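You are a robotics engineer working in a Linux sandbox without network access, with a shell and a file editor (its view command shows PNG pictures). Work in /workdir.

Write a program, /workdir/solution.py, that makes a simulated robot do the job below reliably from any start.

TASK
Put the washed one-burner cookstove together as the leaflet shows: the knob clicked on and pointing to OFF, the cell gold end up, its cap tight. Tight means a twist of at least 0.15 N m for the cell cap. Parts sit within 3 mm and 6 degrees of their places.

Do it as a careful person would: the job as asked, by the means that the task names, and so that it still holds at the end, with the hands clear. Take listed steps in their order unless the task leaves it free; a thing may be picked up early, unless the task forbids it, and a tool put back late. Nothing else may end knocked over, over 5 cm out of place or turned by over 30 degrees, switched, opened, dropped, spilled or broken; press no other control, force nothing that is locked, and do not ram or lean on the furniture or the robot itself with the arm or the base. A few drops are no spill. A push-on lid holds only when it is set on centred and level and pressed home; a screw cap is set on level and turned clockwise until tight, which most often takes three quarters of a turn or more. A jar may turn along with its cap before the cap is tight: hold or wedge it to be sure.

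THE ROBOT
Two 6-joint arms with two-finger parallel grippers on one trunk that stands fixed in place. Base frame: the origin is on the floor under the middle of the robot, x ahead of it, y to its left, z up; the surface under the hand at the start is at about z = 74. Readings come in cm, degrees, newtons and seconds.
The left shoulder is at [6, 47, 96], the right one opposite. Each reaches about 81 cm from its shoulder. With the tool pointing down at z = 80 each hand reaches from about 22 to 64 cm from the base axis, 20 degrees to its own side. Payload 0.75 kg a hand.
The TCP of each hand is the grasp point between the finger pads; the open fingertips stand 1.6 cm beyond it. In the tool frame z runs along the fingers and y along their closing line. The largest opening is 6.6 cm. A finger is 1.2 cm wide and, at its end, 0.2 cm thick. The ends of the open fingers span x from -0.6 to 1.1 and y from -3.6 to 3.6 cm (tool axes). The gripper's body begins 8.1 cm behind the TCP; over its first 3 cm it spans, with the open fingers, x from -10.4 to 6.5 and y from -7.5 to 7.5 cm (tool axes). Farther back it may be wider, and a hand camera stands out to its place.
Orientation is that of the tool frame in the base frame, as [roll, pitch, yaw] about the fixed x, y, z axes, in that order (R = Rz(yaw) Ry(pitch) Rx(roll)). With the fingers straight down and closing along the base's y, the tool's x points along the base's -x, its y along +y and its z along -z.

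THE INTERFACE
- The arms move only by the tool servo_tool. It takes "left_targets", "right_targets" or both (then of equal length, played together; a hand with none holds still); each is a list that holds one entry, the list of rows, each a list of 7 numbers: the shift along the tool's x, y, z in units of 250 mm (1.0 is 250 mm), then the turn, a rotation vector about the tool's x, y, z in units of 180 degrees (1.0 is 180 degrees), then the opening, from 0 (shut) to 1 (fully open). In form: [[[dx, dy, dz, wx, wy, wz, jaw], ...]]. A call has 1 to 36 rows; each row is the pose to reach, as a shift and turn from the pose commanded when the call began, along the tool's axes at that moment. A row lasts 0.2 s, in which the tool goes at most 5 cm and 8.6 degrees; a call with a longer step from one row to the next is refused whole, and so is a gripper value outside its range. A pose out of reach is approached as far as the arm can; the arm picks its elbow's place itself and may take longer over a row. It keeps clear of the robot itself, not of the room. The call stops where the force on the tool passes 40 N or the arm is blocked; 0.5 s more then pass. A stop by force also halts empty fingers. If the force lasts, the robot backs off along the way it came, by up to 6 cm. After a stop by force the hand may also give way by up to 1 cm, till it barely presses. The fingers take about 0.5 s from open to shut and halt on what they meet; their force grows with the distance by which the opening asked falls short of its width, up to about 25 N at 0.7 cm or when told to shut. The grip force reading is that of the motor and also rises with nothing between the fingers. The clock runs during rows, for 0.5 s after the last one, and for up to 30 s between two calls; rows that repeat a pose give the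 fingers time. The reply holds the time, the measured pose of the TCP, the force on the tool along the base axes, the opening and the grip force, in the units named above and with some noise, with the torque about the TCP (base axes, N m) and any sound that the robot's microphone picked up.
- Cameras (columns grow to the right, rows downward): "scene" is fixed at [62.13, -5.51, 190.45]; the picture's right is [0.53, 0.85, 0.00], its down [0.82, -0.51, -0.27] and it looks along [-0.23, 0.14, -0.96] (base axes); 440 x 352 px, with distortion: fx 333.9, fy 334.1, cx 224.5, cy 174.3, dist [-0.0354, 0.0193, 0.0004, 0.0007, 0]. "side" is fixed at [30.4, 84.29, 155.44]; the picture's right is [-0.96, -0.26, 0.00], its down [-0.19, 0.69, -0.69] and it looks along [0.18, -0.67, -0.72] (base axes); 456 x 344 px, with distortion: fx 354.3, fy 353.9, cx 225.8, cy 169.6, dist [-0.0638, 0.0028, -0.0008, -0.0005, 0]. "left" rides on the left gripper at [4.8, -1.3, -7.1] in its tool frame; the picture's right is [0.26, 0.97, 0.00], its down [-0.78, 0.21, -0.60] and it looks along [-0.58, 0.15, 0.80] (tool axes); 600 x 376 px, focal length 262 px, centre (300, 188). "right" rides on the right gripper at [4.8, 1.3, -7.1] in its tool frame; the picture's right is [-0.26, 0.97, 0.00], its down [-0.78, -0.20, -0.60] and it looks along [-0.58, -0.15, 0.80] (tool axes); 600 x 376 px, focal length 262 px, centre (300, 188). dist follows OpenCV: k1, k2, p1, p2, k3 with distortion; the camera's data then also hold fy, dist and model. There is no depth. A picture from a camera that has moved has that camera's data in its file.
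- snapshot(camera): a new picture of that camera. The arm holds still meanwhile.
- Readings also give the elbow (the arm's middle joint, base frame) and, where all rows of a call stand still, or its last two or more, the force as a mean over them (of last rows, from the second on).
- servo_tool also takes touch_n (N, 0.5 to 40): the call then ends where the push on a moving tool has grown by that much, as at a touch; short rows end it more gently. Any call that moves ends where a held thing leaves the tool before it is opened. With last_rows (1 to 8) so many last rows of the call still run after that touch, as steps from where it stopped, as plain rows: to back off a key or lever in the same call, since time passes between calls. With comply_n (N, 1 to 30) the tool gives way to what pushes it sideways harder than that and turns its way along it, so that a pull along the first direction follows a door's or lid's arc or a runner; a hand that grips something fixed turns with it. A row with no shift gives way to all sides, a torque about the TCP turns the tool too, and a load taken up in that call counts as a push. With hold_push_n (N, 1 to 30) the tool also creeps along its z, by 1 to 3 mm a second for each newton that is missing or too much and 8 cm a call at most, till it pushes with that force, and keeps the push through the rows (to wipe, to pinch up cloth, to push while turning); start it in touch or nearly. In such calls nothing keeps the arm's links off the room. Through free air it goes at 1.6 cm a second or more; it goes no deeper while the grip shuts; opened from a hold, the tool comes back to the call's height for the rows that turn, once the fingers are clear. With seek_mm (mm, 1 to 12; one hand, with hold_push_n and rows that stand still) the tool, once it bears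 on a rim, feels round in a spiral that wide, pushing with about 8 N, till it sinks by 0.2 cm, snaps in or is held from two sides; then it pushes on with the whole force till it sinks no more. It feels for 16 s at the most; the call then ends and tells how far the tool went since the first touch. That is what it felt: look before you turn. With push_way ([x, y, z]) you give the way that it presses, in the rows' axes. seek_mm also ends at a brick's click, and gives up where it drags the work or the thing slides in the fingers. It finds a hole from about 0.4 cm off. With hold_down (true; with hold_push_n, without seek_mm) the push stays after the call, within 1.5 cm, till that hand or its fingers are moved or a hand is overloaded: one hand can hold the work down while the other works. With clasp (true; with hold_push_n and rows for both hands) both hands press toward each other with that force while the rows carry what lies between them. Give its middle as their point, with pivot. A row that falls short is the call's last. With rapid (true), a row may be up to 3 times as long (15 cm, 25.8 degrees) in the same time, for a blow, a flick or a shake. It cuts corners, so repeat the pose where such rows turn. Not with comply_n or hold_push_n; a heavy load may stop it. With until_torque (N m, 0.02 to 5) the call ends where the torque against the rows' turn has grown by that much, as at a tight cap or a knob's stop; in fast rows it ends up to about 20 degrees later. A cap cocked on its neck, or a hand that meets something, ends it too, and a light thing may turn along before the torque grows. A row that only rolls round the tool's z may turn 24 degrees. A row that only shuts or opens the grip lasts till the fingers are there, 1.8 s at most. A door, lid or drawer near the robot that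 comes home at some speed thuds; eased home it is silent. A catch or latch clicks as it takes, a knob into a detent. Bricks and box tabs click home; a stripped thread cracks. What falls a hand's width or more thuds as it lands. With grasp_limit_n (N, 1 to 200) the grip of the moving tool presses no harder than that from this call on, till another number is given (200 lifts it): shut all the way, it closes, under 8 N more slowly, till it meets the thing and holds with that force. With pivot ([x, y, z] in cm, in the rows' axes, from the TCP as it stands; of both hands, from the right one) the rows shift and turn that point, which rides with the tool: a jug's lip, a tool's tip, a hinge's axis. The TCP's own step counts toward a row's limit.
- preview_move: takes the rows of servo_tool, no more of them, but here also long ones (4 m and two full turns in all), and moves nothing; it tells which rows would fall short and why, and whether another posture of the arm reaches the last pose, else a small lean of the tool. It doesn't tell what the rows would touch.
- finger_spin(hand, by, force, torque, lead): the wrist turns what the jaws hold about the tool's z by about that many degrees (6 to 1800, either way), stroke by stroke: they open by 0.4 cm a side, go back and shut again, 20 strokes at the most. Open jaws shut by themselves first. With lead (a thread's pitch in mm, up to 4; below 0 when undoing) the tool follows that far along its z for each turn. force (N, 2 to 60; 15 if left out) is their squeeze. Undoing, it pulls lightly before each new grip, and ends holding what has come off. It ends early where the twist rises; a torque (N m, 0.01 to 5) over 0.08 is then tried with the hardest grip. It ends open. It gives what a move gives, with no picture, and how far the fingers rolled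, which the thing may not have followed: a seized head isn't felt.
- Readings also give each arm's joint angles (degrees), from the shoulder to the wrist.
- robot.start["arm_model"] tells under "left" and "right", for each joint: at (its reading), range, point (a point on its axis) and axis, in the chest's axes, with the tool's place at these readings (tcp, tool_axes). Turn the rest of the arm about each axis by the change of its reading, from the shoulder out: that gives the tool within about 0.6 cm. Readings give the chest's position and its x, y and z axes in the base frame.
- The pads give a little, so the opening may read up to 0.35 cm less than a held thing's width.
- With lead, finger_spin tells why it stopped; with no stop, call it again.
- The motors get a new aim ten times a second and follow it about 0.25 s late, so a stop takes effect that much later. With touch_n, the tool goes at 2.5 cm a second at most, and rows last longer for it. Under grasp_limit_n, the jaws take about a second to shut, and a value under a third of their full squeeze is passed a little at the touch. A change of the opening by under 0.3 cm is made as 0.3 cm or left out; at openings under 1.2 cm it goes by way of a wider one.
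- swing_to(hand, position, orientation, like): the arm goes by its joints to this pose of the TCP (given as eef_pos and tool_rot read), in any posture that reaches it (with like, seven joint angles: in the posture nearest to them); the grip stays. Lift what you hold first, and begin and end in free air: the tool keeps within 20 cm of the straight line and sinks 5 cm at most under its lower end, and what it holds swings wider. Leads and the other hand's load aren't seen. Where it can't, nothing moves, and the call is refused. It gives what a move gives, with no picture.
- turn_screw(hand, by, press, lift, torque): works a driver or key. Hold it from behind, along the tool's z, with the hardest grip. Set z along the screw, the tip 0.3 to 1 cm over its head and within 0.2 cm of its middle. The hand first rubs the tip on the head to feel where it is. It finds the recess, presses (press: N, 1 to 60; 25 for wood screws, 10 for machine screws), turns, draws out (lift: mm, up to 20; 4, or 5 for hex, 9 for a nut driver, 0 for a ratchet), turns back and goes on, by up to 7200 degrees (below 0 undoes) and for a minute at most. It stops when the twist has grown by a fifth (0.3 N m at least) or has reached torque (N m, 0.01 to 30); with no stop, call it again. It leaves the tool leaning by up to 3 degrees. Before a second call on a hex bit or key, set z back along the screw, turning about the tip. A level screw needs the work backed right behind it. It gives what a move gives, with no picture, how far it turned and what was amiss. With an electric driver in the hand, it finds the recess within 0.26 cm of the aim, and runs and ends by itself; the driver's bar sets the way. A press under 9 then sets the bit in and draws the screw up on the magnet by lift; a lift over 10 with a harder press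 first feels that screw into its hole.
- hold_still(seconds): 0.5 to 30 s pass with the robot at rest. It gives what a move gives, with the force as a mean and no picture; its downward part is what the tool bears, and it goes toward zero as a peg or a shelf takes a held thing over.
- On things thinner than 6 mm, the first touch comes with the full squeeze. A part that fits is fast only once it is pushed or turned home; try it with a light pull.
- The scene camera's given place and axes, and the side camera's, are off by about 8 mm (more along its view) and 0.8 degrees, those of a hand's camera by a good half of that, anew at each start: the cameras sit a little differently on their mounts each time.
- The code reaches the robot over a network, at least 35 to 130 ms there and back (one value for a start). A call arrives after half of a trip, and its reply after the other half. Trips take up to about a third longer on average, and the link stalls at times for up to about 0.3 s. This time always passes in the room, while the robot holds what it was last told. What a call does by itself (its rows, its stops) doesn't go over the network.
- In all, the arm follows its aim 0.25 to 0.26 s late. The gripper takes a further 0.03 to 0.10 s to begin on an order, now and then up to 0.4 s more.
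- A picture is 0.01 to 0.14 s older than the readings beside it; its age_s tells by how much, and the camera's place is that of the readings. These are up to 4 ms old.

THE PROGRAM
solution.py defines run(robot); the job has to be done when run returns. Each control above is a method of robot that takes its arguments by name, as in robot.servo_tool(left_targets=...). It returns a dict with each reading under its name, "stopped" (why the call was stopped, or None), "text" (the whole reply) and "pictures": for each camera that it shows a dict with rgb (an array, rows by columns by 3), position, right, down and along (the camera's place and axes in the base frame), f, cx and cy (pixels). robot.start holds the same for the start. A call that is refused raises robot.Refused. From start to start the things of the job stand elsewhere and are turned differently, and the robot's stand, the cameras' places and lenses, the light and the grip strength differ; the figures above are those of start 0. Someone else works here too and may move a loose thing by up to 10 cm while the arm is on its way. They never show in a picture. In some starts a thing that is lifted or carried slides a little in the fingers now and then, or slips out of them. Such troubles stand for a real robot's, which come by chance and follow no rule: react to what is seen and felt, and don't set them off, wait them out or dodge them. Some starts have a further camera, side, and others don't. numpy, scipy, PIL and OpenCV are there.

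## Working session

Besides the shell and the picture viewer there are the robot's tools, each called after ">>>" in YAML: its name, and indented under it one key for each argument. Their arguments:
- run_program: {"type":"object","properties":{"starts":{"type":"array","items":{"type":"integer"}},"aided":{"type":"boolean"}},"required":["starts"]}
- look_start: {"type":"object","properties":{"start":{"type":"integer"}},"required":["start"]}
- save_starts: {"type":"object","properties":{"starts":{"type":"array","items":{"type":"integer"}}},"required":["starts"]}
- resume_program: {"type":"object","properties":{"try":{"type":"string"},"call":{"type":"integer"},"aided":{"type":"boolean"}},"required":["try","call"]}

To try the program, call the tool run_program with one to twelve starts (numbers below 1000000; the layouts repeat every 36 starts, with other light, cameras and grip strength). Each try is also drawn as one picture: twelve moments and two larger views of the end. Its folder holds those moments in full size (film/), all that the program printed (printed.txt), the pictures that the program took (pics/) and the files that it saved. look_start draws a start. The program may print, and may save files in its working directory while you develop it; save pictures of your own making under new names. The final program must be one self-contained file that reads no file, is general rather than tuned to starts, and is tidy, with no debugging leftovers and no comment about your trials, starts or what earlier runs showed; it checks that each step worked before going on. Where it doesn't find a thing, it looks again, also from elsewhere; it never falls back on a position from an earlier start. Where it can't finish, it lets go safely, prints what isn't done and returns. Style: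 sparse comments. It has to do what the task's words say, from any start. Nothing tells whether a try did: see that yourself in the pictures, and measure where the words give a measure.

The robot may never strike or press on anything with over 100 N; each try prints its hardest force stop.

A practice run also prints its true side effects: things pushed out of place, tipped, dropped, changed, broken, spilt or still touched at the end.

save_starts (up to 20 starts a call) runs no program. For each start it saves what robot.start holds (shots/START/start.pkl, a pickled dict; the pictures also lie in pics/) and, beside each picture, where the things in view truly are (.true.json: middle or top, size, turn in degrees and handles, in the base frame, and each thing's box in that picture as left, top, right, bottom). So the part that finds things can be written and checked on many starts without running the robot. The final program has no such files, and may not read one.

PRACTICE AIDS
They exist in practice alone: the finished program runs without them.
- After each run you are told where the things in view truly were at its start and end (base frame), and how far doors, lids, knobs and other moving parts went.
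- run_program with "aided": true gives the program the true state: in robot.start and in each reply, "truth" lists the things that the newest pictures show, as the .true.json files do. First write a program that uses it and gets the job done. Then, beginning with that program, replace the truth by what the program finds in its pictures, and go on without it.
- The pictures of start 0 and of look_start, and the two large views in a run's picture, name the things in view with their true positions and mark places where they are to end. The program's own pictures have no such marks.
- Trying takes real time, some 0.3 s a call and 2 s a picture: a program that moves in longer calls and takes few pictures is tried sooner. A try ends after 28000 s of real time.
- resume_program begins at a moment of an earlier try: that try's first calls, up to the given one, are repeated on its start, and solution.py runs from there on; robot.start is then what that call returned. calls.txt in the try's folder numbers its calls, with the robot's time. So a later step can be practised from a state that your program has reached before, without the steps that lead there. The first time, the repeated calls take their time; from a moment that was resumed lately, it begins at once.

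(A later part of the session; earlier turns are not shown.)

```bash
cd /workdir; cut -c1-230 runs/021_start0/log.txt | head -330
```

```text
   4   10.1 set_jaw 6.6 lag [0.02 0.   0.21] F [-1. -1.  3.] w 6.60
   4   10.1 travel left to [30.62 14.82 95.52] tilt 10 miss [ 0.2  -0.13  0.49 -0.8  -0.67  0.24] lag [0.02 0.   0.21] F [-1. -1.  3.] w 6.60
   5   10.1 look #0 left q [-52.  20.  82.  -2.  86. -11.] cam 0.73 [ 0.06  0.03 -0.04  0.13 -0.09  0.03]
   7   13.9 set_jaw 6.6 lag [0.   0.05 0.82] F [ 6. -5.  1.] w 6.60
   7   13.9 travel left to [27.05 28.68 95.52] tilt 10 miss [ 0.04 -0.07 -0.17  0.09  0.17 -0.13] lag [0.   0.05 0.82] F [ 6. -5.  1.] w 6.60
   8   13.9 look #1 left q [-38.  -3. 115.  -7.  76. -34.] cam 0.69 [-0.05  0.1   0.24 -0.19  0.04 -0.13]
  10   18.6 set_jaw 6.6 lag [0.43 0.02 0.74] F [-8.  2. -2.] w 6.60
  10   18.6 travel left to [44.07 37.61 95.52] tilt 10 miss [-0.05  0.03 -0.32  0.02  0.26  0.15] lag [0.43 0.02 0.74] F [-8.  2. -2.] w 6.60
  11   18.6 look #2 left q [-19.  15.  92.   7.  79.  50.] cam 0.79 [ 0.2  -0.08  0.04 -0.11 -0.46  0.05]
  13   23.1 set_jaw 6.6 lag [-0.14  0.01  1.16] F [ 9. -0. -0.] w 6.60
  13   23.1 travel left to [40.61 49.7  95.52] tilt 10 miss [-0.08  0.01 -0.12 -0.2   0.35 -0.12] lag [-0.14  0.01  1.16] F [ 9. -0. -0.] w 6.60
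  14   23.1 look #3 left q [  1.   9. 101.   2.  81.  12.] cam 0.64 [ 0.1  -0.05 -0.06  0.06 -0.15  0.1 ]
  16   27.7 set_jaw 6.6 lag [0.03 0.2  0.35] F [ 7. -1.  3.] w 6.60
  16   27.7 travel left to [26.82 54.26 95.52] tilt 10 miss [-0.07 -0.09 -0.11 -0.26  0.47 -0.01] lag [0.03 0.2  0.35] F [ 7. -1.  3.] w 6.60
  17   27.7 look #4 left q [  7. -22. 134.  10.  69.  84.] cam 0.63 [ 0.04  0.05  0.11  0.21 -0.21  0.14]
  21   37.5 set_jaw 6.6 lag [0.09 0.04 0.35] F [2. 4. 4.] w 6.60
  21   37.5 travel right to [28.35  1.96 94.41] tilt 0 miss [ 0.06 -0.22  0.6   0.34 -0.28 -0.03] lag [0.09 0.04 0.35] F [2. 4. 4.] w 6.60
  22   37.5 look #5 right q [64. 36. 57.  2. 87. 23.] cam 0.83 [-0.12 -0.08 -0.23 -0.59  0.1   0.38]
  24   41.3 set_jaw 6.6 lag [0.01 0.1  1.61] F [7. 8. 1.] w 6.60
  24   41.3 travel right to [27.4  -9.98 95.61] tilt 10 miss [ 0.08 -0.08 -0.11 -0.06 -0.2  -0.  ] lag [0.01 0.1  1.61] F [7. 8. 1.] w 6.60
  25   41.3 look #6 right q [54. 17. 88. 10. 81. 52.] cam 0.72 [-0.14 -0.1   0.15  0.45 -0.33  0.25]
  27   45.9 set_jaw 6.6 lag [ 0.46 -0.    0.73] F [-10.  -7.  -3.] w 6.60
  27   45.9 travel right to [ 44.35 -18.55  95.61] tilt 10 miss [-0.15 -0.01 -0.18 -0.26 -0.02 -0.19] lag [ 0.46 -0.    0.73] F [-10.  -7.  -3.] w 6.60
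  28   45.9 look #7 right q [ 37.  31.  65.  -4.  93. -33.] cam 0.85 [ 0.19  0.21  0.13 -0.81  0.07 -0.11]
  30   50.3 set_jaw 6.6 lag [ 0.09 -0.02  1.32] F [ 4.  1. -2.] w 6.60
  30   50.3 travel right to [ 41.07 -30.88  95.61] tilt 10 miss [-0.07  0.01 -0.1   0.09  0.08 -0.07] lag [ 0.09 -0.02  1.32] F [ 4.  1. -2.] w 6.60
  31   50.3 look #8 right q [21. 14. 92.  4. 84. 10.] cam 0.76 [ 0.08  0.07  0.06  0.16 -0.22  0.1 ]
  33   54.9 set_jaw 6.6 lag [-0.12  0.03  0.46] F [8. 3. 1.] w 6.60
  33   54.9 travel right to [ 27.15 -35.28  95.61] tilt 10 miss [ 0.1  -0.04 -0.15 -0.19  0.19 -0.05] lag [-0.12  0.03  0.46] F [8. 3. 1.] w 6.60
  34   54.9 look #9 right q [ 31. -14. 126.  -6.  75. -46.] cam 0.72 [-0.06  0.03 -0.1   0.06 -0.16 -0.24]
  34   54.9 > find_parts ['drip dish', 'mixing tube', 'brass ring', 'burner top', 'pan support', 'collar', 'knob', 'cell', 'cap']
  34   54.9 find_parts 
drip dish seat [  5.41 -27.23  -6.97] tilt [-0.1 -0.3] | true [55.5, -19.2, 76.0] T0 y172.0 err [-0.01 -0.    0.09]
mixing tube seat [-16.15  19.42  -4.79] tilt [-0.2  0.2] | true [34.0, 27.5, 78.1] T0 y-90.0 err [-0.05 -0.04  0.01]
brass ring seat [-8.09 39.68 -9.94] tilt [-0.6  0.6] | true [42.0, 47.7, 76.2] T0 y82.0 err [0.02 0.02 0.02]
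burner top seat [-21.24  26.51 -11.08] tilt [0.6 2. ] | true [29.0, 34.5, 76.1] T0 y128.0 err [-0.11  0.04  0.1 ]
pan support seat [ 0.45 25.97 -6.94] tilt [ 0.  -0.3] yaw -0.1 | true [50.5, 34.0, 78.7] T0 y-90.0 err [ 0.02 -0.    0.04]
collar seat [  2.31 -26.53  -6.36] tilt [-0.3  0.1] | true [38.5, -12.0, 76.3] T0 y-90.0 err [-0.1   0.    0.01]
knob seat [45.99 -7.33 -8.02] tilt [ 0.  -0.1] yaw 9.9 | true [28.9, -31.4, 76.6] T0 y-80.0 err [-0.15 -0.05  0.1 ]
cell seat [  2.58 -35.    -5.31] tilt [-0.1  0.3] | true [38.7, -34.4, 76.5] T0 y164.0 err [-0.02 -0.06  0.09]
cap seat [  5.32 -21.31  -7.75] tilt [ 1.5 -1.6] | true [41.4, -20.8, 76.4] T0 y68.0 err [-0.03 -0.01  0.03]
  34   54.9 move drip dish right tilt 33 cost 0.8 rest False
  34   54.9 > grasp drip dish
  36   67.8   set_jaw 2.4 lag [0.73 0.21 0.8 ] F [-12.  -2.   3.] w 2.32
  36   67.8   travel right to [ 56.62 -26.91  80.21] tilt 33 miss [-0.08 -0.24 -0.09 -0.06  0.06 -0.08] lag [0.73 0.21 0.8 ] F [-12.  -2.   3.] w 2.32
  37   67.8   look #10 right q [  7.  49.  69.  39.  66. -17.] cam 0.88 [ 0.19  0.03  0.28  0.3  -0.59  0.45]
  37   67.8   settle 0.88 drip dish seat [  5.34 -27.24  -6.83] tilt [ 0. -0.] | true [55.5, -19.2, 76.0] T0 y172.0 err [-0.07 -0.01  0.23]
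  38   69.8   glide miss [ 0.16 -0.03  0.16 -0.14 -0.64 -0.14] lag [0.41 0.28 0.52] F [-4. -2.  2.] w 1.73
  38   69.8   > trim [ 0.18 -0.03  0.15]
  39   71.0   trim miss [-0.05 -0.03 -0.11] lag [0.47 0.3  0.8 ] F [-14.  -2.   2.] w 1.73
  40   73.0   glide miss [ 0.04 -0.21 -0.1  -0.13 -0.07  0.16] lag [0.43 0.46 0.67] F [-5. -2.  3.] w 1.73
  40   73.0   > trim [ 0.04 -0.21 -0.1 ]
  41   74.2   trim miss [ 0.02  0.05 -0.13] lag [0.28 0.39 0.81] F [-8. -2.  3.] w 1.73
  42   75.6   set_jaw 0.0 lag [0.27 0.28 0.73] F [-2. -1.  4.] w 0.32
  43   77.5 glide miss [-0.44 -0.16 -0.59 -0.44  0.88  0.12] lag [0.92 0.35 3.13] F [ 3. -0. -6.] w 0.32 load [  4.84 -27.31  -4.98]
  44   77.5 place_load 0.72 grip moved [ 0.38 -0.05 -0.38 -2.27  0.49 -3.59]
  44   77.5 look #11 right q [ 10.  51.  68.  39.  66. -15.] cam 0.82 [-0.03 -0.01 -0.01 -0.02  0.03  0.12] drip dish seat [  4.46 -27.61  -4.7 ] tilt [ 2.  -0.3] | true [54.8, -19.5, 78.2] T3 y174.0 err [-0.26 -0.11  0.16]
  46   83.3 set_jaw 0.0 lag [0.14 0.05 0.7 ] F [4. 3. 3.] w 0.32 load [-0.3   0.21  2.26]
  46   83.3 travel right to [48.19  2.54 86.77] tilt 31 miss [-0.28  0.22 -0.39 -0.28  0.46  0.03] lag [0.14 0.05 0.7 ] F [4. 3. 3.] w 0.32 load [-0.3   0.21  2.26]
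  47   83.3 place_load 0.86 grip moved [-0.   -0.02  0.06 -0.09  0.03  0.01]
  47   83.3 look #12 right q [43. 49. 56. 22. 50. 52.] cam 0.74 [ 0.05  0.   -0.17 -0.01  0.01 -0.14] drip dish seat [-0.22  0.23  2.02] tilt [-0.2  0.5] | true [50.0, 8.3, 85.0] T0 y148.0 err [-0.13 -0.04  0.08]
  48   85.0 glide miss [-0.04  0.11  0.14 -0.12  0.44  0.19] lag [0.4  0.07 2.12] F [8. 8. 1.] w 0.32 load [-0.08  0.11  1.86]
  49   85.0 place_load 0.89 grip moved [-0.02  0.01  0.04 -0.2  -0.07  0.04]
  49   85.0 look #13 right q [43. 49. 56. 23. 50. 51.] cam 0.67 [ 0.01  0.01 -0.    0.02 -0.02  0.03] drip dish seat [-0.04  0.15  1.83] tilt [0.1 0.3] | true [50.2, 8.2, 84.9] T0 y149.0 err [-0.16 -0.03 -0.01]
  49   85.0 > trim [-0.04  0.15  0.13]
  51   88.0   glide miss [-0.15 -0.05 -0.46 -0.54  0.27  0.1 ] lag [0.19 0.43 1.28] F [-12. -12.  -1.] w 0.32 load [-0.18 -0.06  1.16]
  52   89.4   glide miss [-0.19  0.01 -0.41 -0.18  0.47  0.19] lag [0.55 0.15 1.42] F [-8. -7. -1.] w 0.32 load [-0.24  0.01  1.26]
  53   90.8   glide miss [-0.09  0.05 -0.05 -0.01  0.    0.08] lag [0.49 0.14 1.24] F [-13. -12.  -0.] w 0.32 load [-0.1   0.05  1.65]
  55   93.1 trim miss [ 0.1  -0.02 -0.15] lag [0.25 0.2  1.34] F [-6. -5. -0.] w 0.32 load [ 0.1  -0.02  1.55]
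  55   93.1 > lower 
  56   94.9   glide miss [-0.03  0.07 -0.23 -0.39  0.28  0.35] lag [0.21 0.5  3.65] F [14. 12. -3.] w 0.32 load [-0.08  0.07  0.56]
  57   96.7   glide miss [0.03 0.09 0.19 0.19 0.11 0.17] lag [ 0.19 -0.06  0.41] F [3. 2. 8.] w 0.32 load [0.01 0.1  0.07]
  58   98.1   glide miss [ 0.04  0.09  0.48  0.51 -0.21 -0.03] lag [-0.12  0.14 -0.  ] F [ 5.  2. 12.] w 0.32 load [0.05 0.11 0.12]
  59   99.3   relax lag [0.34 0.4  2.34] F [-4. -5.  3.] w 0.32 load [0.05 0.11 0.12]
  59   99.3 lower left 0.12
  60  100.5 set_jaw 1.8 lag [0.41 0.35 2.35] F [-2. -3. -1.] w 1.73
  61  102.7 glide miss [-0.12 -0.04  0.03 -0.16  0.27  0.08] lag [0.34 0.11 3.16] F [10.  9. -2.] w 1.73
  62  102.7 look #14 right q [42. 44. 64. 24. 48. 49.] cam 0.83 [ 0.04  0.01 -0.09 -0.02 -0.25  0.14]
  62  102.7 check_seat 0.85 fitted True drip dish seat [0.06 0.14 0.  ] tilt [0. 0.] | true [50.3, 8.2, 83.0] T0 y149.0 err [-0.16 -0.04  0.06]
  62  102.7 finish drip dish True
  62  102.7 move mixing tube left tilt 6 cost 0.1 rest False
  62  102.7 > grasp mixing tube
  65  111.2   set_jaw 6.6 lag [ 0.06 -0.21 -0.1 ] F [ 3. -2.  3.] w 6.60
  65  111.2   travel left to [33.3  28.97 84.85] tilt 6 miss [-0.12  0.19 -0.01  0.13  0.21  0.  ] lag [ 0.06 -0.21 -0.1 ] F [ 3. -2.  3.] w 6.60
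  66  111.2   look #15 left q [-35.   8. 125.   0.  41.  -5.] cam 0.80 [ 0.17 -0.06 -0.2   0.23 -0.13  0.12]
  66  111.2   settle 0.75 mixing tube seat [-16.1   19.48  -4.82] tilt [-0. -0.] | true [34.0, 27.5, 78.1] T0 y-90.0 err [-0.01 -0.   -0.02]
  67  113.2   glide miss [-0.15  0.04 -0.2   0.11  0.25  0.21] lag [ 0.08 -0.06  0.11] F [ 1. -0.  4.] w 6.60
  67  113.2   > trim [-0.16  0.04 -0.2 ]
  69  115.5     glide miss [-0.1   0.05 -0.22 -0.11  0.41  0.27] lag [ 0.63 -0.59  1.47] F [-2.  1. -6.] w 6.60
  70  116.7     glide miss [-0.15  0.13 -0.12  0.15  0.26  0.  ] lag [ 0.84 -0.42  1.38] F [-2. -0. -6.] w 6.60
  73  120.3   trim miss [-0.01 -0.05  0.1 ] lag [ 0.54 -0.32  1.16] F [ 1. -2. -4.] w 6.60
  74  122.1   glide miss [-0.13 -0.02  0.03 -0.15  0.17 -0.26] lag [ 0.11 -0.03 -0.03] F [ 3. -2.  4.] w 6.60
  74  122.1   > trim [-0.14 -0.02  0.03]
  74  122.1   trim miss [-0.14 -0.02  0.03] lag [ 0.11 -0.03 -0.03] F [ 3. -2.  4.] w 6.60
  75  123.5   set_jaw 0.0 lag [ 0.09 -0.01 -0.02] F [ 1. -2.  9.] w 5.75
  76  125.6 glide miss [-0.12  0.13 -0.34  0.56  0.48 -0.24] lag [ 0.71 -0.49  1.6 ] F [-1.  1. -8.] w 5.75 load [-16.32  19.61  -1.96]
  77  125.6 place_load 0.65 grip moved [-0.2   0.01 -0.03 -0.18 -2.    0.01]
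  77  125.6 look #16 left q [-35.   9. 125.   1.  41.  -5.] cam 0.83 [ 0.03  0.02 -0.05  0.13 -0.03  0.06] mixing tube seat [-16.11  19.57  -1.96] tilt [-0.2 -1.4] | true [33.9, 27.6, 81.0] T1 y-90.0 err [ 0.02 -0.02 -0.06]
  79  131.8 set_jaw 0.0 lag [ 0.04 -0.22  1.12] F [-15.  14.  -6.] w 5.75 load [-0.06 -0.05  4.74]
  79  131.8 travel left to [49.73  9.35 90.98] tilt 4 miss [-0.02 -0.06 -0.11  0.18  0.36 -0.25] lag [ 0.04 -0.22  1.12] F [-15.  14.  -6.] w 5.75 load [-0.06 -0.05  4.74]
  80  131.8 place_load 0.66 grip moved [-0.01  0.01  0.01 -0.04 -0.15  0.  ]
  80  131.8 look #17 left q [-41.  55.  31.  -1.  91.   5.] cam 0.81 [-0.07 -0.05 -0.03 -0.06 -0.03  0.12] mixing tube seat [-0.12 -0.11  4.7 ] tilt [0.  0.2] | true [50.1, 7.9, 87.6] T0 y-106.0 err [-0.1   0.    0.01]
  81  133.9 glide miss [-0.05 -0.02  0.08  0.12  0.26 -0.09] lag [ 0.45 -0.02  3.23] F [10. -8. -2.] w 5.75 load [-0.08 -0.01  3.98]
  82  133.9 place_load 0.63 grip moved [ 0.01  0.   -0.   -0.06  0.04  0.  ]
  82  133.9 look #18 left q [-41.  54.  33.  -1.  89.   5.] cam 0.80 [-0.    0.01  0.02  0.01  0.02  0.04] mixing tube seat [-0.08  0.01  4.  ] tilt [0.2 0.3] | true [50.1, 8.0, 86.9] T0 y-106.0 err [-0.06  0.02  0.  ]
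  82  133.9 > trim [-0.08  0.01  0.15]
  88  141.4 trim miss [ 0.11 -0.19  0.21] lag [ 0.4  -0.27  3.21] F [ 2. -1. -3.] w 5.75 load [ 0.11 -0.19  4.06]
  88  141.4 > lower 
  89  143.0   glide miss [-0.04  0.06 -0.7   0.21  0.28  0.02] lag [ 0.1  -0.22  1.02] F [-10.   9.  -2.] w 5.75 load [-0.07  0.09  2.67]
  90  144.6   glide miss [-0.07  0.09 -0.1   0.42  0.06 -0.08] lag [ 0.34 -0.46  3.41] F [-4.  4. -7.] w 5.75 load [-0.08  0.14  1.87]
  91  146.4   glide miss [ 0.03  0.01 -0.2   0.06 -0.14  0.08] lag [ 0.24 -0.02  0.76] F [ 3. -2.  2.] w 5.75 load [0.05 0.01 0.96]
  92  148.2   glide miss [ 0.03  0.03 -0.25  0.13 -0.07 -0.03] lag [ 0.26 -0.02  0.88] F [ 1. -1.  6.] w 5.75 load [0.03 0.04 0.01]
  93  149.8   glide miss [ 0.1   0.01  0.48  0.06 -0.14 -0.04] lag [0.21 0.   0.25] F [ 3. -3. 11.] w 5.75 load [ 0.11  0.01 -0.01]
  94  150.9   relax lag [ 0.41 -0.29  1.95] F [-3.  2. -2.] w 5.75 load [0.08 0.04 0.3 ]
  94  150.9 lower left -0.01
  95  152.3 set_jaw 6.6 lag [ 0.33 -0.19  2.06] F [11. -9.  2.] w 6.60
  96  154.5 glide miss [ 0.05 -0.    0.15 -0.15 -0.28 -0.05] lag [ 0.33 -0.22  3.61] F [-2.  1. -5.] w 6.60
  97  154.5 look #19 left q [-41.  53.  37.  -1.  86.   5.] cam 0.81 [ 0.01 -0.02 -0.01 -0.11  0.05  0.12]
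  97  154.5 check_seat 0.51 fitted True mixing tube seat [ 0.08 -0.01  0.  ] tilt [0. 0.] | true [50.3, 8.0, 82.9] T0 y-106.0 err [-0.11 -0.    0.  ]
  97  154.5 finish mixing tube True
  97  154.5 move brass ring left tilt 5 cost 0.1 rest False
  97  154.5 > grasp brass ring
  99  160.5   set_jaw 6.6 lag [0.26 0.12 0.06] F [3. 1. 3.] w 6.60
  99  160.5   travel left to [41.32 49.19 81.14] tilt 5 miss [-0.06  0.    0.12  0.22 -0.01 -0.32] lag [0.26 0.12 0.06] F [3. 1. 3.] w 6.60
 100  160.5   look #20 left q [  2.  15. 122.  -1.  37.   5.] cam 0.87 [ 0.03 -0.01  0.02 -0.02 -0.06  0.03]
 100  160.5   settle 0.71 brass ring seat [-8.09 39.74 -9.94] tilt [-0. -0.] | true [42.0, 47.7, 76.2] T0 y82.0 err [-0.05  0.03  0.01]
 101  162.6   glide miss [ 0.16  0.03  0.07 -0.22 -0.05 -0.29] lag [ 0.05 -0.08  0.11] F [ 2. -0.  3.] w 6.60
 101  162.6   > trim [0.16 0.02 0.07]
 102  163.8   trim miss [ 0.   -0.01 -0.06] lag [-0.12 -0.06  0.2 ] F [2. 0. 1.] w 6.60
 103  165.5   glide miss [-0.    0.09  0.15  0.07 -0.15  0.02] lag [0.16 0.02 0.01] F [ 2. -0.  3.] w 6.60
 103  165.5   > trim [0.   0.09 0.15]
 103  165.5   trim miss [0.   0.09 0.15] lag [0.16 0.02 0.01] F [ 2. -0.  3.] w 6.60
 104  166.9   set_jaw 0.0 lag [0.17 0.02 0.06] F [-0.  1.  5.] w 5.70
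 105  169.2 ** servo_tool {'stopped': 'stopped in row 5 (left hand): the held thing left the tool; the commanded pose is now the measured one', 'stopped in row 5 (left hand)': 'the held thing left the tool; the commanded pose is n
 105  169.2 !! Setback glide stopped in row 5 (left hand): the held thing left the tool; the commanded pose is now the measured one
 105  169.2 > recover brass ring False
 106  170.8   set_jaw 6.6 lag [0.   0.01 0.  ] F [ 2. -0.  0.] w 6.60
 107  172.9   glide miss [ 0.35  0.13  0.67  0.11 -1.1   0.14] lag [0.48 0.04 0.81] F [-0.  0. -6.] w 6.60
 108  173.8 > search brass ring
 110  177.2   set_jaw 6.6 lag [ 0.54 -0.08  1.27] F [-2.  0. -5.] w 6.60
 110  177.2   travel left to [36.64 49.61 91.77] tilt 10 miss [-0.08  0.07 -0.11  0.06  0.4  -0.03] lag [ 0.54 -0.08  1.27] F [-2.  0. -5.] w 6.60
 111  177.2   look #21 left q [ -1.   4. 115.   5.  70.  30.] cam 0.70 [ 0.   -0.05 -0.01 -0.03 -0.1  -0.04]
 113  181.8   set_jaw 6.6 lag [ 0.4  -0.12  0.52] F [-8.  1. -2.] w 6.60
 113  181.8   travel left to [39.4  45.   91.77] tilt 10 miss [-0.05  0.06 -0.12  0.24  0.24 -0.29] lag [ 0.4  -0.12  0.52] F [-8.  1. -2.] w 6.60
 114  181.8   look #22 left q [ -2.   8. 109.  -7.  71. -36.] cam 0.65 [-0.01 -0.04  0.03 -0.13 -0.05 -0.08]
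 114  181.8   > find_parts ['brass ring']
< truncated lines 148-166 >
....06]
 127  204.1 set_jaw 0.0 lag [ 0.34 -0.44  1.03] F [-9.  8. -1.] w 5.59 load [-0.29  0.3   1.44]
 127  204.1 travel left to [49.76  9.3  89.44] tilt 6 miss [-0.26  0.27 -0.46  0.65  0.68 -0.  ] lag [ 0.34 -0.44  1.03] F [-9.  8. -1.] w 5.59 load [-0.29  0.3   1.44]
 128  204.1 place_load 0.75 grip moved [ 0.   -0.    0.01  0.16  0.07 -0.02]
 128  204.1 look #25 left q [-41.  51.  41.  -1.  83.   5.] cam 0.61 [ 0.   -0.01 -0.04 -0.07  0.09  0.21] brass ring seat [-0.3   0.29  1.4 ] tilt [0.5 0.9] | true [49.9, 8.3, 87.5] T1 y32.0 err [-0.08 -0.02  0.05]
 129  206.1 glide miss [ 0.04  0.14 -0.3   0.37  0.22  0.02] lag [ 0.07 -0.27  0.88] F [ 5. -4.  2.] w 5.59 load [0.03 0.16 0.65]
 130  206.1 place_load 0.72 grip moved [ 0.01 -0.   -0.01  0.12  0.14 -0.01]
 130  206.1 look #26 left q [-41.  52.  42.  -0.  81.   5.] cam 0.63 [ 0.   -0.01 -0.02  0.   -0.01  0.03] brass ring seat [0.03 0.16 0.63] tilt [0.4 0.4] | true [50.2, 8.1, 86.8] T0 y32.0 err [-0.06  0.04 -0.01]
 130  206.1 > trim [ 0.03  0.16 -0.27]
 131  207.9   glide miss [-0.07  0.13  0.    0.15  0.13 -0.22] lag [ 0.25 -0.37  1.17] F [-15.  13.  -4.] w 5.59 load [-0.08  0.14  0.9 ]
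 136  214.0 trim miss [ 0.03  0.01 -0.08] lag [ 0.07 -0.16  1.26] F [ 2. -3.  0.] w 5.59 load [0.03 0.01 0.82]
 136  214.0 > lower 
 137  215.6   glide miss [-0.03  0.02 -0.14  0.2   0.28 -0.18] lag [ 0.48 -0.21  3.27] F [ 16. -15.  -0.] w 5.59 load [-0.04  0.03 -0.02]
 138  217.2   glide miss [ 0.02 -0.03  0.5  -0.37 -0.28 -0.01] lag [ 0.49 -0.15  2.69] F [ 14. -13.   2.] w 5.59 load [ 0.03 -0.05 -0.02]
 139  218.4   relax lag [ 0.37 -0.24  2.14] F [ 5. -5.  4.] w 5.59 load [ 0.04 -0.07 -0.03]
 139  218.4 lower left -0.02
 140  219.6 set_jaw 6.6 lag [ 0.36 -0.24  2.  ] F [-9.  7. -3.] w 6.60
 141  221.8 glide miss [ 0.14 -0.16  0.34 -0.14 -0.14 -0.07] lag [ 0.19 -0.06  3.23] F [-2.  3. -5.] w 6.60
 142  221.8 look #27 left q [-41.  49.  40.  -1.  84.   5.] cam 0.73 [ 0.02 -0.01  0.   -0.08 -0.01  0.09]
 142  221.8 check_seat 0.75 fitted True brass ring seat [ 0.06 -0.03 -0.  ] tilt [0. 0.] | true [50.2, 8.0, 86.1] T0 y32.0 err [-0.03 -0.06  0.06]
 142  221.8 finish brass ring True
 142  221.8 move burner top left tilt 4 cost 0.5 rest False
 142  221.8 > grasp burner top
 144  227.3   set_jaw 6.1 lag [-0.11 -0.16  0.05] F [ 2. -1.  4.] w 6.10
 144  227.3   travel left to [28.36 35.82 81.25] tilt 4 miss [ 0.21  0.2   0.05 -0.4  -0.48 -0.11] lag [-0.11 -0.16  0.05] F [ 2. -1.  4.] w 6.10
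 145  227.3   look #28 left q [-30.   3. 141.   6.  33. -48.] cam 0.71 [ 0.01  0.06 -0.03  0.11  0.21  0.1 ]
 145  227.3   settle 0.87 burner top seat [-21.08  26.58 -11.14] tilt [ 0. -0.] | true [29.0, 34.5, 76.1] T0 y128.0 err [-0.03  0.01  0.04]
 146  229.4   glide miss [ 0.16 -0.03 -0.   -0.11 -0.42 -0.32] lag [-0.15 -0.03  0.02] F [ 3. -0.  3.] w 5.50
 146  229.4   > trim [ 0.17 -0.03 -0.  ]
 147  230.6   trim miss [-0.03  0.02 -0.08] lag [-0.12 -0.02  0.08] F [1. 1. 1.] w 5.50
 148  232.4   glide miss [-0.02 -0.06  0.14 -0.01 -0.11 -0.03] lag [ 0.5  -0.17  0.08] F [-5.  2.  3.] w 5.50
 148  232.4   > trim [-0.02 -0.06  0.14]
 148  232.4   trim miss [-0.02 -0.06  0.14] lag [ 0.5  -0.17  0.08] F [-5.  2.  3.] w 5.50
 149  233.8   set_jaw 0.0 lag [ 0.41 -0.13  0.1 ] F [-4.  2.  2.] w 3.89
 150  235.4 glide miss [ 0.01  0.03 -0.1  -0.   -0.01  0.21] lag [ 0.74 -0.33  0.98] F [-2.  1. -7.] w 3.89 load [-21.04  26.48  -9.48]
 151  235.4 place_load 0.91 grip moved [-0.02  0.02  0.   -0.02 -0.32  0.  ]
 151  235.4 look #29 left q [-31.   6. 143.   9.  26. -52.] cam 0.75 [-0.04  0.08  0.03 -0.04  0.08  0.06] burner top seat [-21.07  26.58  -9.45] tilt [ 0.1 -0.2] | true [29.0, 34.5, 77.8] T0 y128.0 err [-0.02  0.02  0.03]
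 153  242.1 set_jaw 0.0 lag [-0.08 -0.3   0.96] F [-14.  13.  -4.] w 3.86 load [ 0.14 -0.08  2.14]
 153  242.1 travel left to [49.8   9.24 91.01] tilt 6 miss [ 0.14 -0.08  0.09 -0.04 -0.05  0.48] lag [-0.08 -0.3   0.96] F [-14.  13.  -4.] w 3.86 load [ 0.14 -0.08  2.14]
 154  242.1 place_load 0.90 grip moved [ 0.01 -0.01  0.01 -0.01  0.07  0.  ]
 154  242.1 look #30 left q [-41.  52.  36.  -1.  86.   5.] cam 0.73 [ 0.03 -0.04 -0.02 -0.09 -0.03 -0.04] burner top seat [ 0.16 -0.11  2.1 ] tilt [-0.1 -0. ] | true [50.3, 7.9, 89.4] T0 y72.0 err [-0.04 -0.05 -0.02]
 155  244.3 glide miss [-0.1  -0.07  0.09 -0.21 -0.17 -0.08] lag [ 0.17 -0.36  3.21] F [ 5. -5. -2.] w 3.86 load [-0.09 -0.08  1.19]
 156  244.3 place_load 0.77 grip moved [ 0.01 -0.   -0.01  0.    0.04 -0.  ]
 156  244.3 look #31 left q [-41.  51.  40.  -1.  83.   5.] cam 0.69 [-0.   -0.02  0.01 -0.06  0.02  0.05] burner top seat [-0.1  -0.09  1.2 ] tilt [-0.2 -0.1] | true [50.0, 7.9, 88.5] T0 y72.0 err [ 0.   -0.03 -0.02]
 156  244.3 > trim [-0.1  -0.09  0.15]
 161  251.0   glide miss [-0.02  0.01 -0.18 -0.2   0.08 -0.03] lag [ 0.04 -0.22  0.84] F [ 5. -4.  2.] w 3.86 load [-0.02  0.    0.87]
 161  251.0 trim miss [-0.02  0.   -0.18] lag [ 0.04 -0.22  0.84] F [ 5. -4.  2.] w 3.86 load [-0.02  0.    0.87]
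 161  251.0 > lower 
 162  252.6   glide miss [ 0.01  0.03 -0.03  0.25  0.01 -0.11] lag [ 0.33 -0.15  1.07] F [-12.  11.  -2.] w 3.86 load [0.01 0.04 0.14]
 163  254.2   glide miss [ 0.06  0.03  0.33 -0.1  -0.34  0.08] lag [ 0.34 -0.2   3.02] F [ 16. -14.   1.] w 3.86 load [ 0.07  0.02 -0.04]
 164  255.8   glide miss [ 0.12  0.05  0.49 -0.16 -0.12  0.06] lag [ 0.11 -0.09  0.39] F [-5.  5.  3.] w 3.86 load [ 0.12  0.04 -0.05]
 165  257.0   relax lag [ 0.3  -0.21  2.04] F [-7.  6. -3.] w 3.86 load [0.1  0.01 0.02]
 165  257.0 lower left -0.05
 166  258.3 set_jaw 5.5 lag [ 0.3  -0.2   2.33] F [ 12. -11.   1.] w 5.47
 167  260.5 glide miss [ 0.01 -0.06 -0.12  0.01  0.   -0.07] lag [ 0.34 -0.01  3.41] F [-2.  2. -5.] w 5.47
 168  260.5 look #32 left q [-41.  50.  38.  -1.  86.   5.] cam 0.72 [-0.   -0.06 -0.03 -0.02 -0.06  0.01]
 168  260.5 check_seat 0.77 fitted True burner top seat [ 0.09 -0.01 -0.  ] tilt [0. 0.] | true [50.2, 8.0, 87.2] T0 y72.0 err [-0.01 -0.07  0.08]
 168  260.5 finish burner top True
 168  260.5 move pan support left tilt 0 cost 0.1 rest False
 168  260.5 > grasp pan support
 170  265.3   set_jaw 2.6 lag [0.3  0.02 0.25] F [ 4. -1.  3.] w 2.67
 170  265.3   travel left to [45.78 35.43 85.53] tilt 0 miss [ 0.05  0.    0.65 -0.06 -0.46  0.13] lag [0.3  0.02 0.25] F [ 4. -1.  3.] w 2.67
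 171  265.3   look #33 left q [-18.  21. 100.  -0.  58. -17.] cam 0.89 [ 0.02  0.01  0.05  0.04 -0.04 -0.17]
 171  265.3   settle 0.80 pan support seat [ 0.49 26.1  -6.94] tilt [ 0.  -0.1] yaw -0.2 | true [50.5, 34.0, 78.7] T0 y-90.0 err [0.04 0.03 0.03]
 172  267.7   glide miss [ 0.29 -0.1   0.28  0.03 -0.35  0.03] lag [0.01 0.1  0.16] F [ 2. -2.  4.] w 2.07
 172  267.7   > trim [ 0.3  -0.1   0.27]
 173  268.9     glide miss [ 0.15 -0.1   0.22 -0.21 -0.19 -0.09] lag [ 0.53 -0.01  1.58] F [ 9. -4. -1.] w 2.07
 174  270.1     glide miss [ 0.18 -0.12  0.25 -0.   -0.1   0.01] lag [0.43 0.02 1.46] F [ 8. -3. -1.] w 2.07
 175  271.3     glide miss [ 0.21 -0.04  0.14 -0.11 -0.19  0.01] lag [ 0.4  -0.07  1.56] F [ 9. -3. -2.] w 2.07
 176  272.5   trim miss [0.05 0.01 0.04] lag [ 0.32 -0.07  1.65] F [ 8. -3. -3.] w 2.07
 177  274.3   glide miss [ 0.17  0.    0.07 -0.29 -0.32  0.17] lag [ 0.13 -0.06  0.31] F [-3.  1.  1.] w 2.07
 177  274.3   > trim [ 0.18 -0.01  0.07]
 178  275.5   trim miss [0.06 0.04 0.02] lag [ 0.08 -0.12  0.36] F [-4.  2.  1.] w 2.07
 179  276.9   set_jaw 0.0 lag [ 0.08 -0.11  0.37] F [-2.  1.  3.] w 0.57
 180  278.7 glide miss [-0.43  0.09 -0.85  0.32  1.   -0.08] lag [ 1.08 -0.39  2.64] F [-1.  1. -9.] w 0.57 load [-0.06 26.26 -5.96]
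 181  278.7 place_load 0.77 grip moved [ 0.    0.01 -0.03  0.15 -0.44 -0.2 ]
 181  278.7 look #34 left q [-18.  25. 101.  -0.  55. -16.] cam 0.84 [-0.02  0.01 -0.01  0.03  0.05 -0.05] pan support seat [-0.09 26.28 -5.94] tilt [0.3 0.5] yaw -0.2 | true [50.0, 34.2, 79.7] T1 y-90.0 err [0.   0.   0.03]
 183  285.5 set_jaw 0.0 lag [-0.01 -0.13  0.78] F [ 4. -3.  0.] w 0.57 load [ 0.05 -0.1   2.15]
 183  285.5 travel left to [45.58  9.35 91.19] tilt 1 miss [ 0.05 -0.1  -0.05 -0.04 -0.04 -0.04] lag [-0.01 -0.13  0.78] F [ 4. -3.  0.] w 0.57 load [ 0.05 -0.1   2.15]
 184  285.5 place_load 0.73 grip moved [ 0.    0.01 -0.01 -0.02  0.02 -0.1 ]
 184  285.5 look #35 left q [-44.  48.  43.  -1.  89. -43.] cam 0.74 [ 0.   -0.08  0.01 -0.03 -0.12 -0.06] pan support seat [ 0.07 -0.17  2.18] tilt [-0.1 -0.1] yaw 0.0 | true [50.2, 7.8, 87.8] T0 y-90.0 err [-0.04 -0.04  0.06]
 185  288.1 glide miss [ 0.03 -0.15  0.47 -0.04 -0.03  0.02] lag [0.31 0.   2.72] F [ 12. -12.  -1.] w 0.57 load [ 0.03 -0.15  1.72]
 186  288.1 place_load 0.71 grip moved [ 0.    0.    0.    0.01  0.02 -0.02]
 186  288.1 look #36 left q [-44.  48.  44.  -1.  88. -43.] cam 0.74 [ 0.01 -0.01 -0.01  0.04 -0.04  0.01] pan support seat [ 0.04 -0.14  1.71] tilt [-0.  -0.1] yaw 0.1 | true [50.2, 7.8, 87.3] T0 y-90.0 err [-0.06 -0.02  0.08]
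 186  288.1 > trim [ 0.04 -0.14  0.51]
 187  290.2   glide miss [-0.05 -0.06 -0.3   0.1   0.32  0.09] lag [ 0.39 -0.09  3.36] F [ 14. -14.  -2.] w 0.57 load [-0.08 -0.04  0.87]
 188  291.4   glide miss [-0.08 -0.06 -0.1  -0.    0.01  0.01] lag [ 0.45 -0.05  2.66] F [ 11. -11.  -2.] w 0.57 load [-0.08 -0.06  1.1 ]
 192  296.2 trim miss [ 0.08 -0.22 -0.08] lag [ 0.44 -0.16  2.66] F [ 12. -11.  -1.] w 0.57 load [ 0.08 -0.22  1.12]
 192  296.2 > lower 
 193  297.8   glide miss [-0.02  0.07 -0.27 -0.21  0.24  0.07] lag [ 0.21 -0.41  3.29] F [ 14. -14.  -2.] w 0.57 load [-0.05  0.05  0.14]
 194  299.4   glide miss [-0.06  0.01  0.38 -0.21 -0.06  0.17] lag [ 0.11 -0.22  0.3 ] F [-8.  8.  3.] w 0.57 load [-0.05 -0.    0.02]
 195  300.6   relax lag [ 0.26 -0.25  2.04] F [-2.  1. -2.] w 0.57 load [-0.06  0.01  0.02]
 195  300.6 lower left 0.02
 196  302.0 set_jaw 2.0 lag [ 0.23 -0.22  2.18] F [ 9. -8.  1.] w 2.07
 197  304.2 glide miss [ 0.   -0.01  0.02 -0.4  -0.08 -0.05] lag [ 0.18 -0.16  3.34] F [ 0. -1. -4.] w 2.07
 198  304.2 look #37 left q [-44.  47.  43.  -1.  90. -43.] cam 0.76 [-0.03 -0.07  0.03  0.07 -0.11 -0.03]
 198  304.2 check_seat 0.68 fitted True pan support seat [-0.02 -0.02  0.  ] tilt [0. 0.] yaw 0.1 | true [50.1, 8.0, 85.7] T0 y-90.0 err [-0.01 -0.11 -0.02]
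 198  304.2 finish pan support True
 198  304.2 move collar right tilt 30 cost 3.6 rest False
 198  304.2 > grasp collar
 201  315.1   set_jaw 6.6 lag [0.01 0.38 0.81] F [-7. -6.  3.] w 6.58
 201  315.1   travel right to [ 39.19 -12.28  80.87] tilt 30 miss [ 0.51  0.17 -0.11  0.34 -0.29 -0.48] lag [0.01 0.38 0.81] F [-7. -6.  3.] w 6.58
 202  315.1   look #38 right q [  32.   38.   89.   37.   60. -113.] cam 0.81 [ 0.18 -0.07  0.    0.13  0.08  0.11]
 202  315.1   settle 0.78 collar seat [  2.24 -26.45  -6.43] tilt [-0.  0.] | true [38.5, -12.0, 76.3] T0 y-90.0 err [-0.13 -0.03 -0.07]
 203  317.4   glide miss [ 0.41  0.28 -0.14  0.31 -0.   -0.33] lag [-0.48 -0.08  0.34] F [3. 1. 3.] w 6.28
 203  317.4   > trim [ 0.41  0.29 -0.14]
 204  318.8     glide miss [ 0.28  0.25 -0.18  0.1  -0.13  0.01] lag [0.01 0.24 2.2 ] F [ 9.  5. -5.] w 6.28
 205  320.0     glide miss [ 0.34  0.05 -0.22  0.05 -0.06 -0.14] lag [0.12 0.08 2.14] F [10.  6. -4.] w 6.28
 206  321.2     glide miss [ 0.3   0.15 -0.2   0.09  0.06 -0.1 ] lag [-0.2   0.14  2.01] F [ 8.  5. -4.] w 6.28
 207  322.4     glide miss [ 0.21  0.18 -0.22  0.    0.01  0.1 ] lag [-0.11  0.1   2.03] F [ 9.  6. -4.] w 6.28
 208  323.6     glide miss [ 0.05 -0.   -0.4   0.01  0.01 -0.18] lag [0.29 0.04 2.21] F [10.  6. -4.] w 6.28
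 209  324.8     glide miss [-0.17 -0.06 -0.3  -0.23  0.87 -0.19] lag [0.06 0.28 2.14] F [ 4.  1. -5.] w 6.28
 209  324.8   trim miss [-0.19 -0.07 -0.3 ] lag [0.06 0.28 2.14] F [ 4.  1. -5.] w 6.28
 210  326.7   glide miss [ 0.56  0.39  0.1   0.53 -0.03 -0.18] lag [-0.03  0.22  0.75] F [-7. -5.  3.] w 6.28
 210  326.7   > trim [0.56 0.41 0.1 ]
 211  328.1     glide miss [-0.    0.2  -0.4  -0.1   0.35  0.04] lag [0.07 0.21 2.24] F [10.  5. -4.] w 6.28
 212  329.3     glide miss [-0.03 -0.16 -0.42 -0.14  0.74 -0.29] lag [0.16 0.11 2.2 ] F [ 6.  3. -4.] w 6.28
 213  330.5     glide miss [ 0.49  0.33  0.17  0.57 -0.33 -0.2 ] lag [0.34 0.56 2.38] F [-2. -3. -3.] w 6.28
 214  331.9     glide miss [-0.19  0.07 -0.38 -0.14  0.42  0.1 ] lag [0.14 0.26 2.12] F [ 9.  5. -4.] w 6.28
 215  333.1     glide miss [ 0.48  0.45  0.25  0.48 -0.39 -0.4 ] lag [0.5  0.13 2.18] F [-5. -2. -3.] w 6.28
 216  334.4     glide miss [-0.03 -0.05 -0.46 -0.33  0.19  0.05] lag [0.26 0.06 2.16] F [ 9.  6. -4.] w 6.28
 216  334.4   trim miss [-0.03 -0.06 -0.46] lag [0.26 0.06 2.16] F [ 9.  6. -4.] w 6.28
 217  335.9   set_jaw 0.0 lag [0.22 0.15 2.15] F [ 4.  2. -0.] w 4.67
 218  337.4 glide miss [-0.09 -0.06 -0.44 -0.27  0.53 -0.08] lag [0.04 0.08 2.1 ] F [ 7.  5. -5.] w 4.67 load [  2.06 -26.56  -5.07]
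 219  337.4 place_load 0.59 grip moved [-0.08 -0.02 -0.1  -0.12  0.1   0.08]
 219  337.4 look #39 right q [  33.   40.   91.   40.   57. -114.] cam 0.77 [ 0.07 -0.04 -0.08  0.04 -0.01 -0.1 ] collar seat [  2.15 -26.58  -5.01] tilt [-0.4  0.6] | true [38.4, -12.1, 77.7] T1 y-91.0 err [-0.12 -0.06 -0.05]
 219  337.4 > recover collar False
 220  339.7   glide miss [-0.01  0.04 -0.16  0.22  0.35 -0.04] lag [0.48 0.35 2.44] F [-2. -0. -6.] w 4.67 load [  2.13 -26.53  -3.37]
 220  339.7 > recover collar False
 221  341.6   glide miss [ 0.4   0.29  0.04  0.14 -0.11 -0.07] lag [0.23 0.26 2.53] F [-3. -1. -5.] w 4.67 load [  2.53 -26.25  -1.53]
 221  341.6 > recover collar False
 222  343.4   glide miss [ 0.38  0.25  0.11  0.39 -0.65 -0.04] lag [0.13 0.23 2.58] F [-1. -1. -5.] w 4.67 load [  2.92 -25.99   0.38]
 222  343.4 > recover collar False
 223  345.3   glide miss [ 0.17  0.09  0.06  0.13 -0.42 -0.03] lag [0.12 0.25 2.61] F [-2. -1. -5.] w 4.67 load [  3.1  -25.9    2.24]
 223  345.3 > recover collar False
 224  347.1   glide miss [ 0.03  0.08 -0.08  0.27  0.09  0.08] lag [0.11 0.17 2.71] F [-2. -1. -5.] w 4.67 load [  3.13 -25.81   3.96]
 224  347.1 > recover collar False
 225  348.9   glide miss [ 0.07  0.03 -0.12 -0.02 -0.01 -0.07] lag [-0.03  0.16  2.77] F [-2. -1. -6.] w 4.67 load [  3.2  -25.78   5.64]
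 225  348.9 > recover collar False
 226  350.8   glide miss [ 0.11  0.12  0.03  0.2   0.03 -0.23] lag [-0.18  0.01  2.66] F [-1. -1. -5.] w 4.67 load [  3.31 -25.66   7.47]
 226  350.8 > recover collar False
 227  352.6   glide miss [ 0.04  0.03  0.1  -0.02 -0.01  0.01] lag [-0.24  0.01  2.57] F [-2. -0. -5.] w 4.67 load [  3.35 -25.63   9.37]
 227  352.6 > recover collar False
 228  354.4   glide miss [-0.04 -0.01  0.02 -0.01 -0.01 -0.18] lag [-0.25 -0.01  2.6 ] F [ 0.  0. -5.] w 4.67 load [  3.32 -25.63  11.19]
 228  354.4 > recover collar False
 229  356.3   glide miss [ 0.08 -0.01 -0.04  0.03 -0.07 -0.04] lag [-0.43 -0.06  2.63] F [-2. -0. -5.] w 4.67 load [  3.4  -25.64  12.95]
 229  356.3 > recover collar False
 229  356.3 > recover collar False
 229  356.3 > recover collar False
 229  356.3 > recover collar False
 229  356.3 > recover collar False
 229  356.3 finish collar False
```

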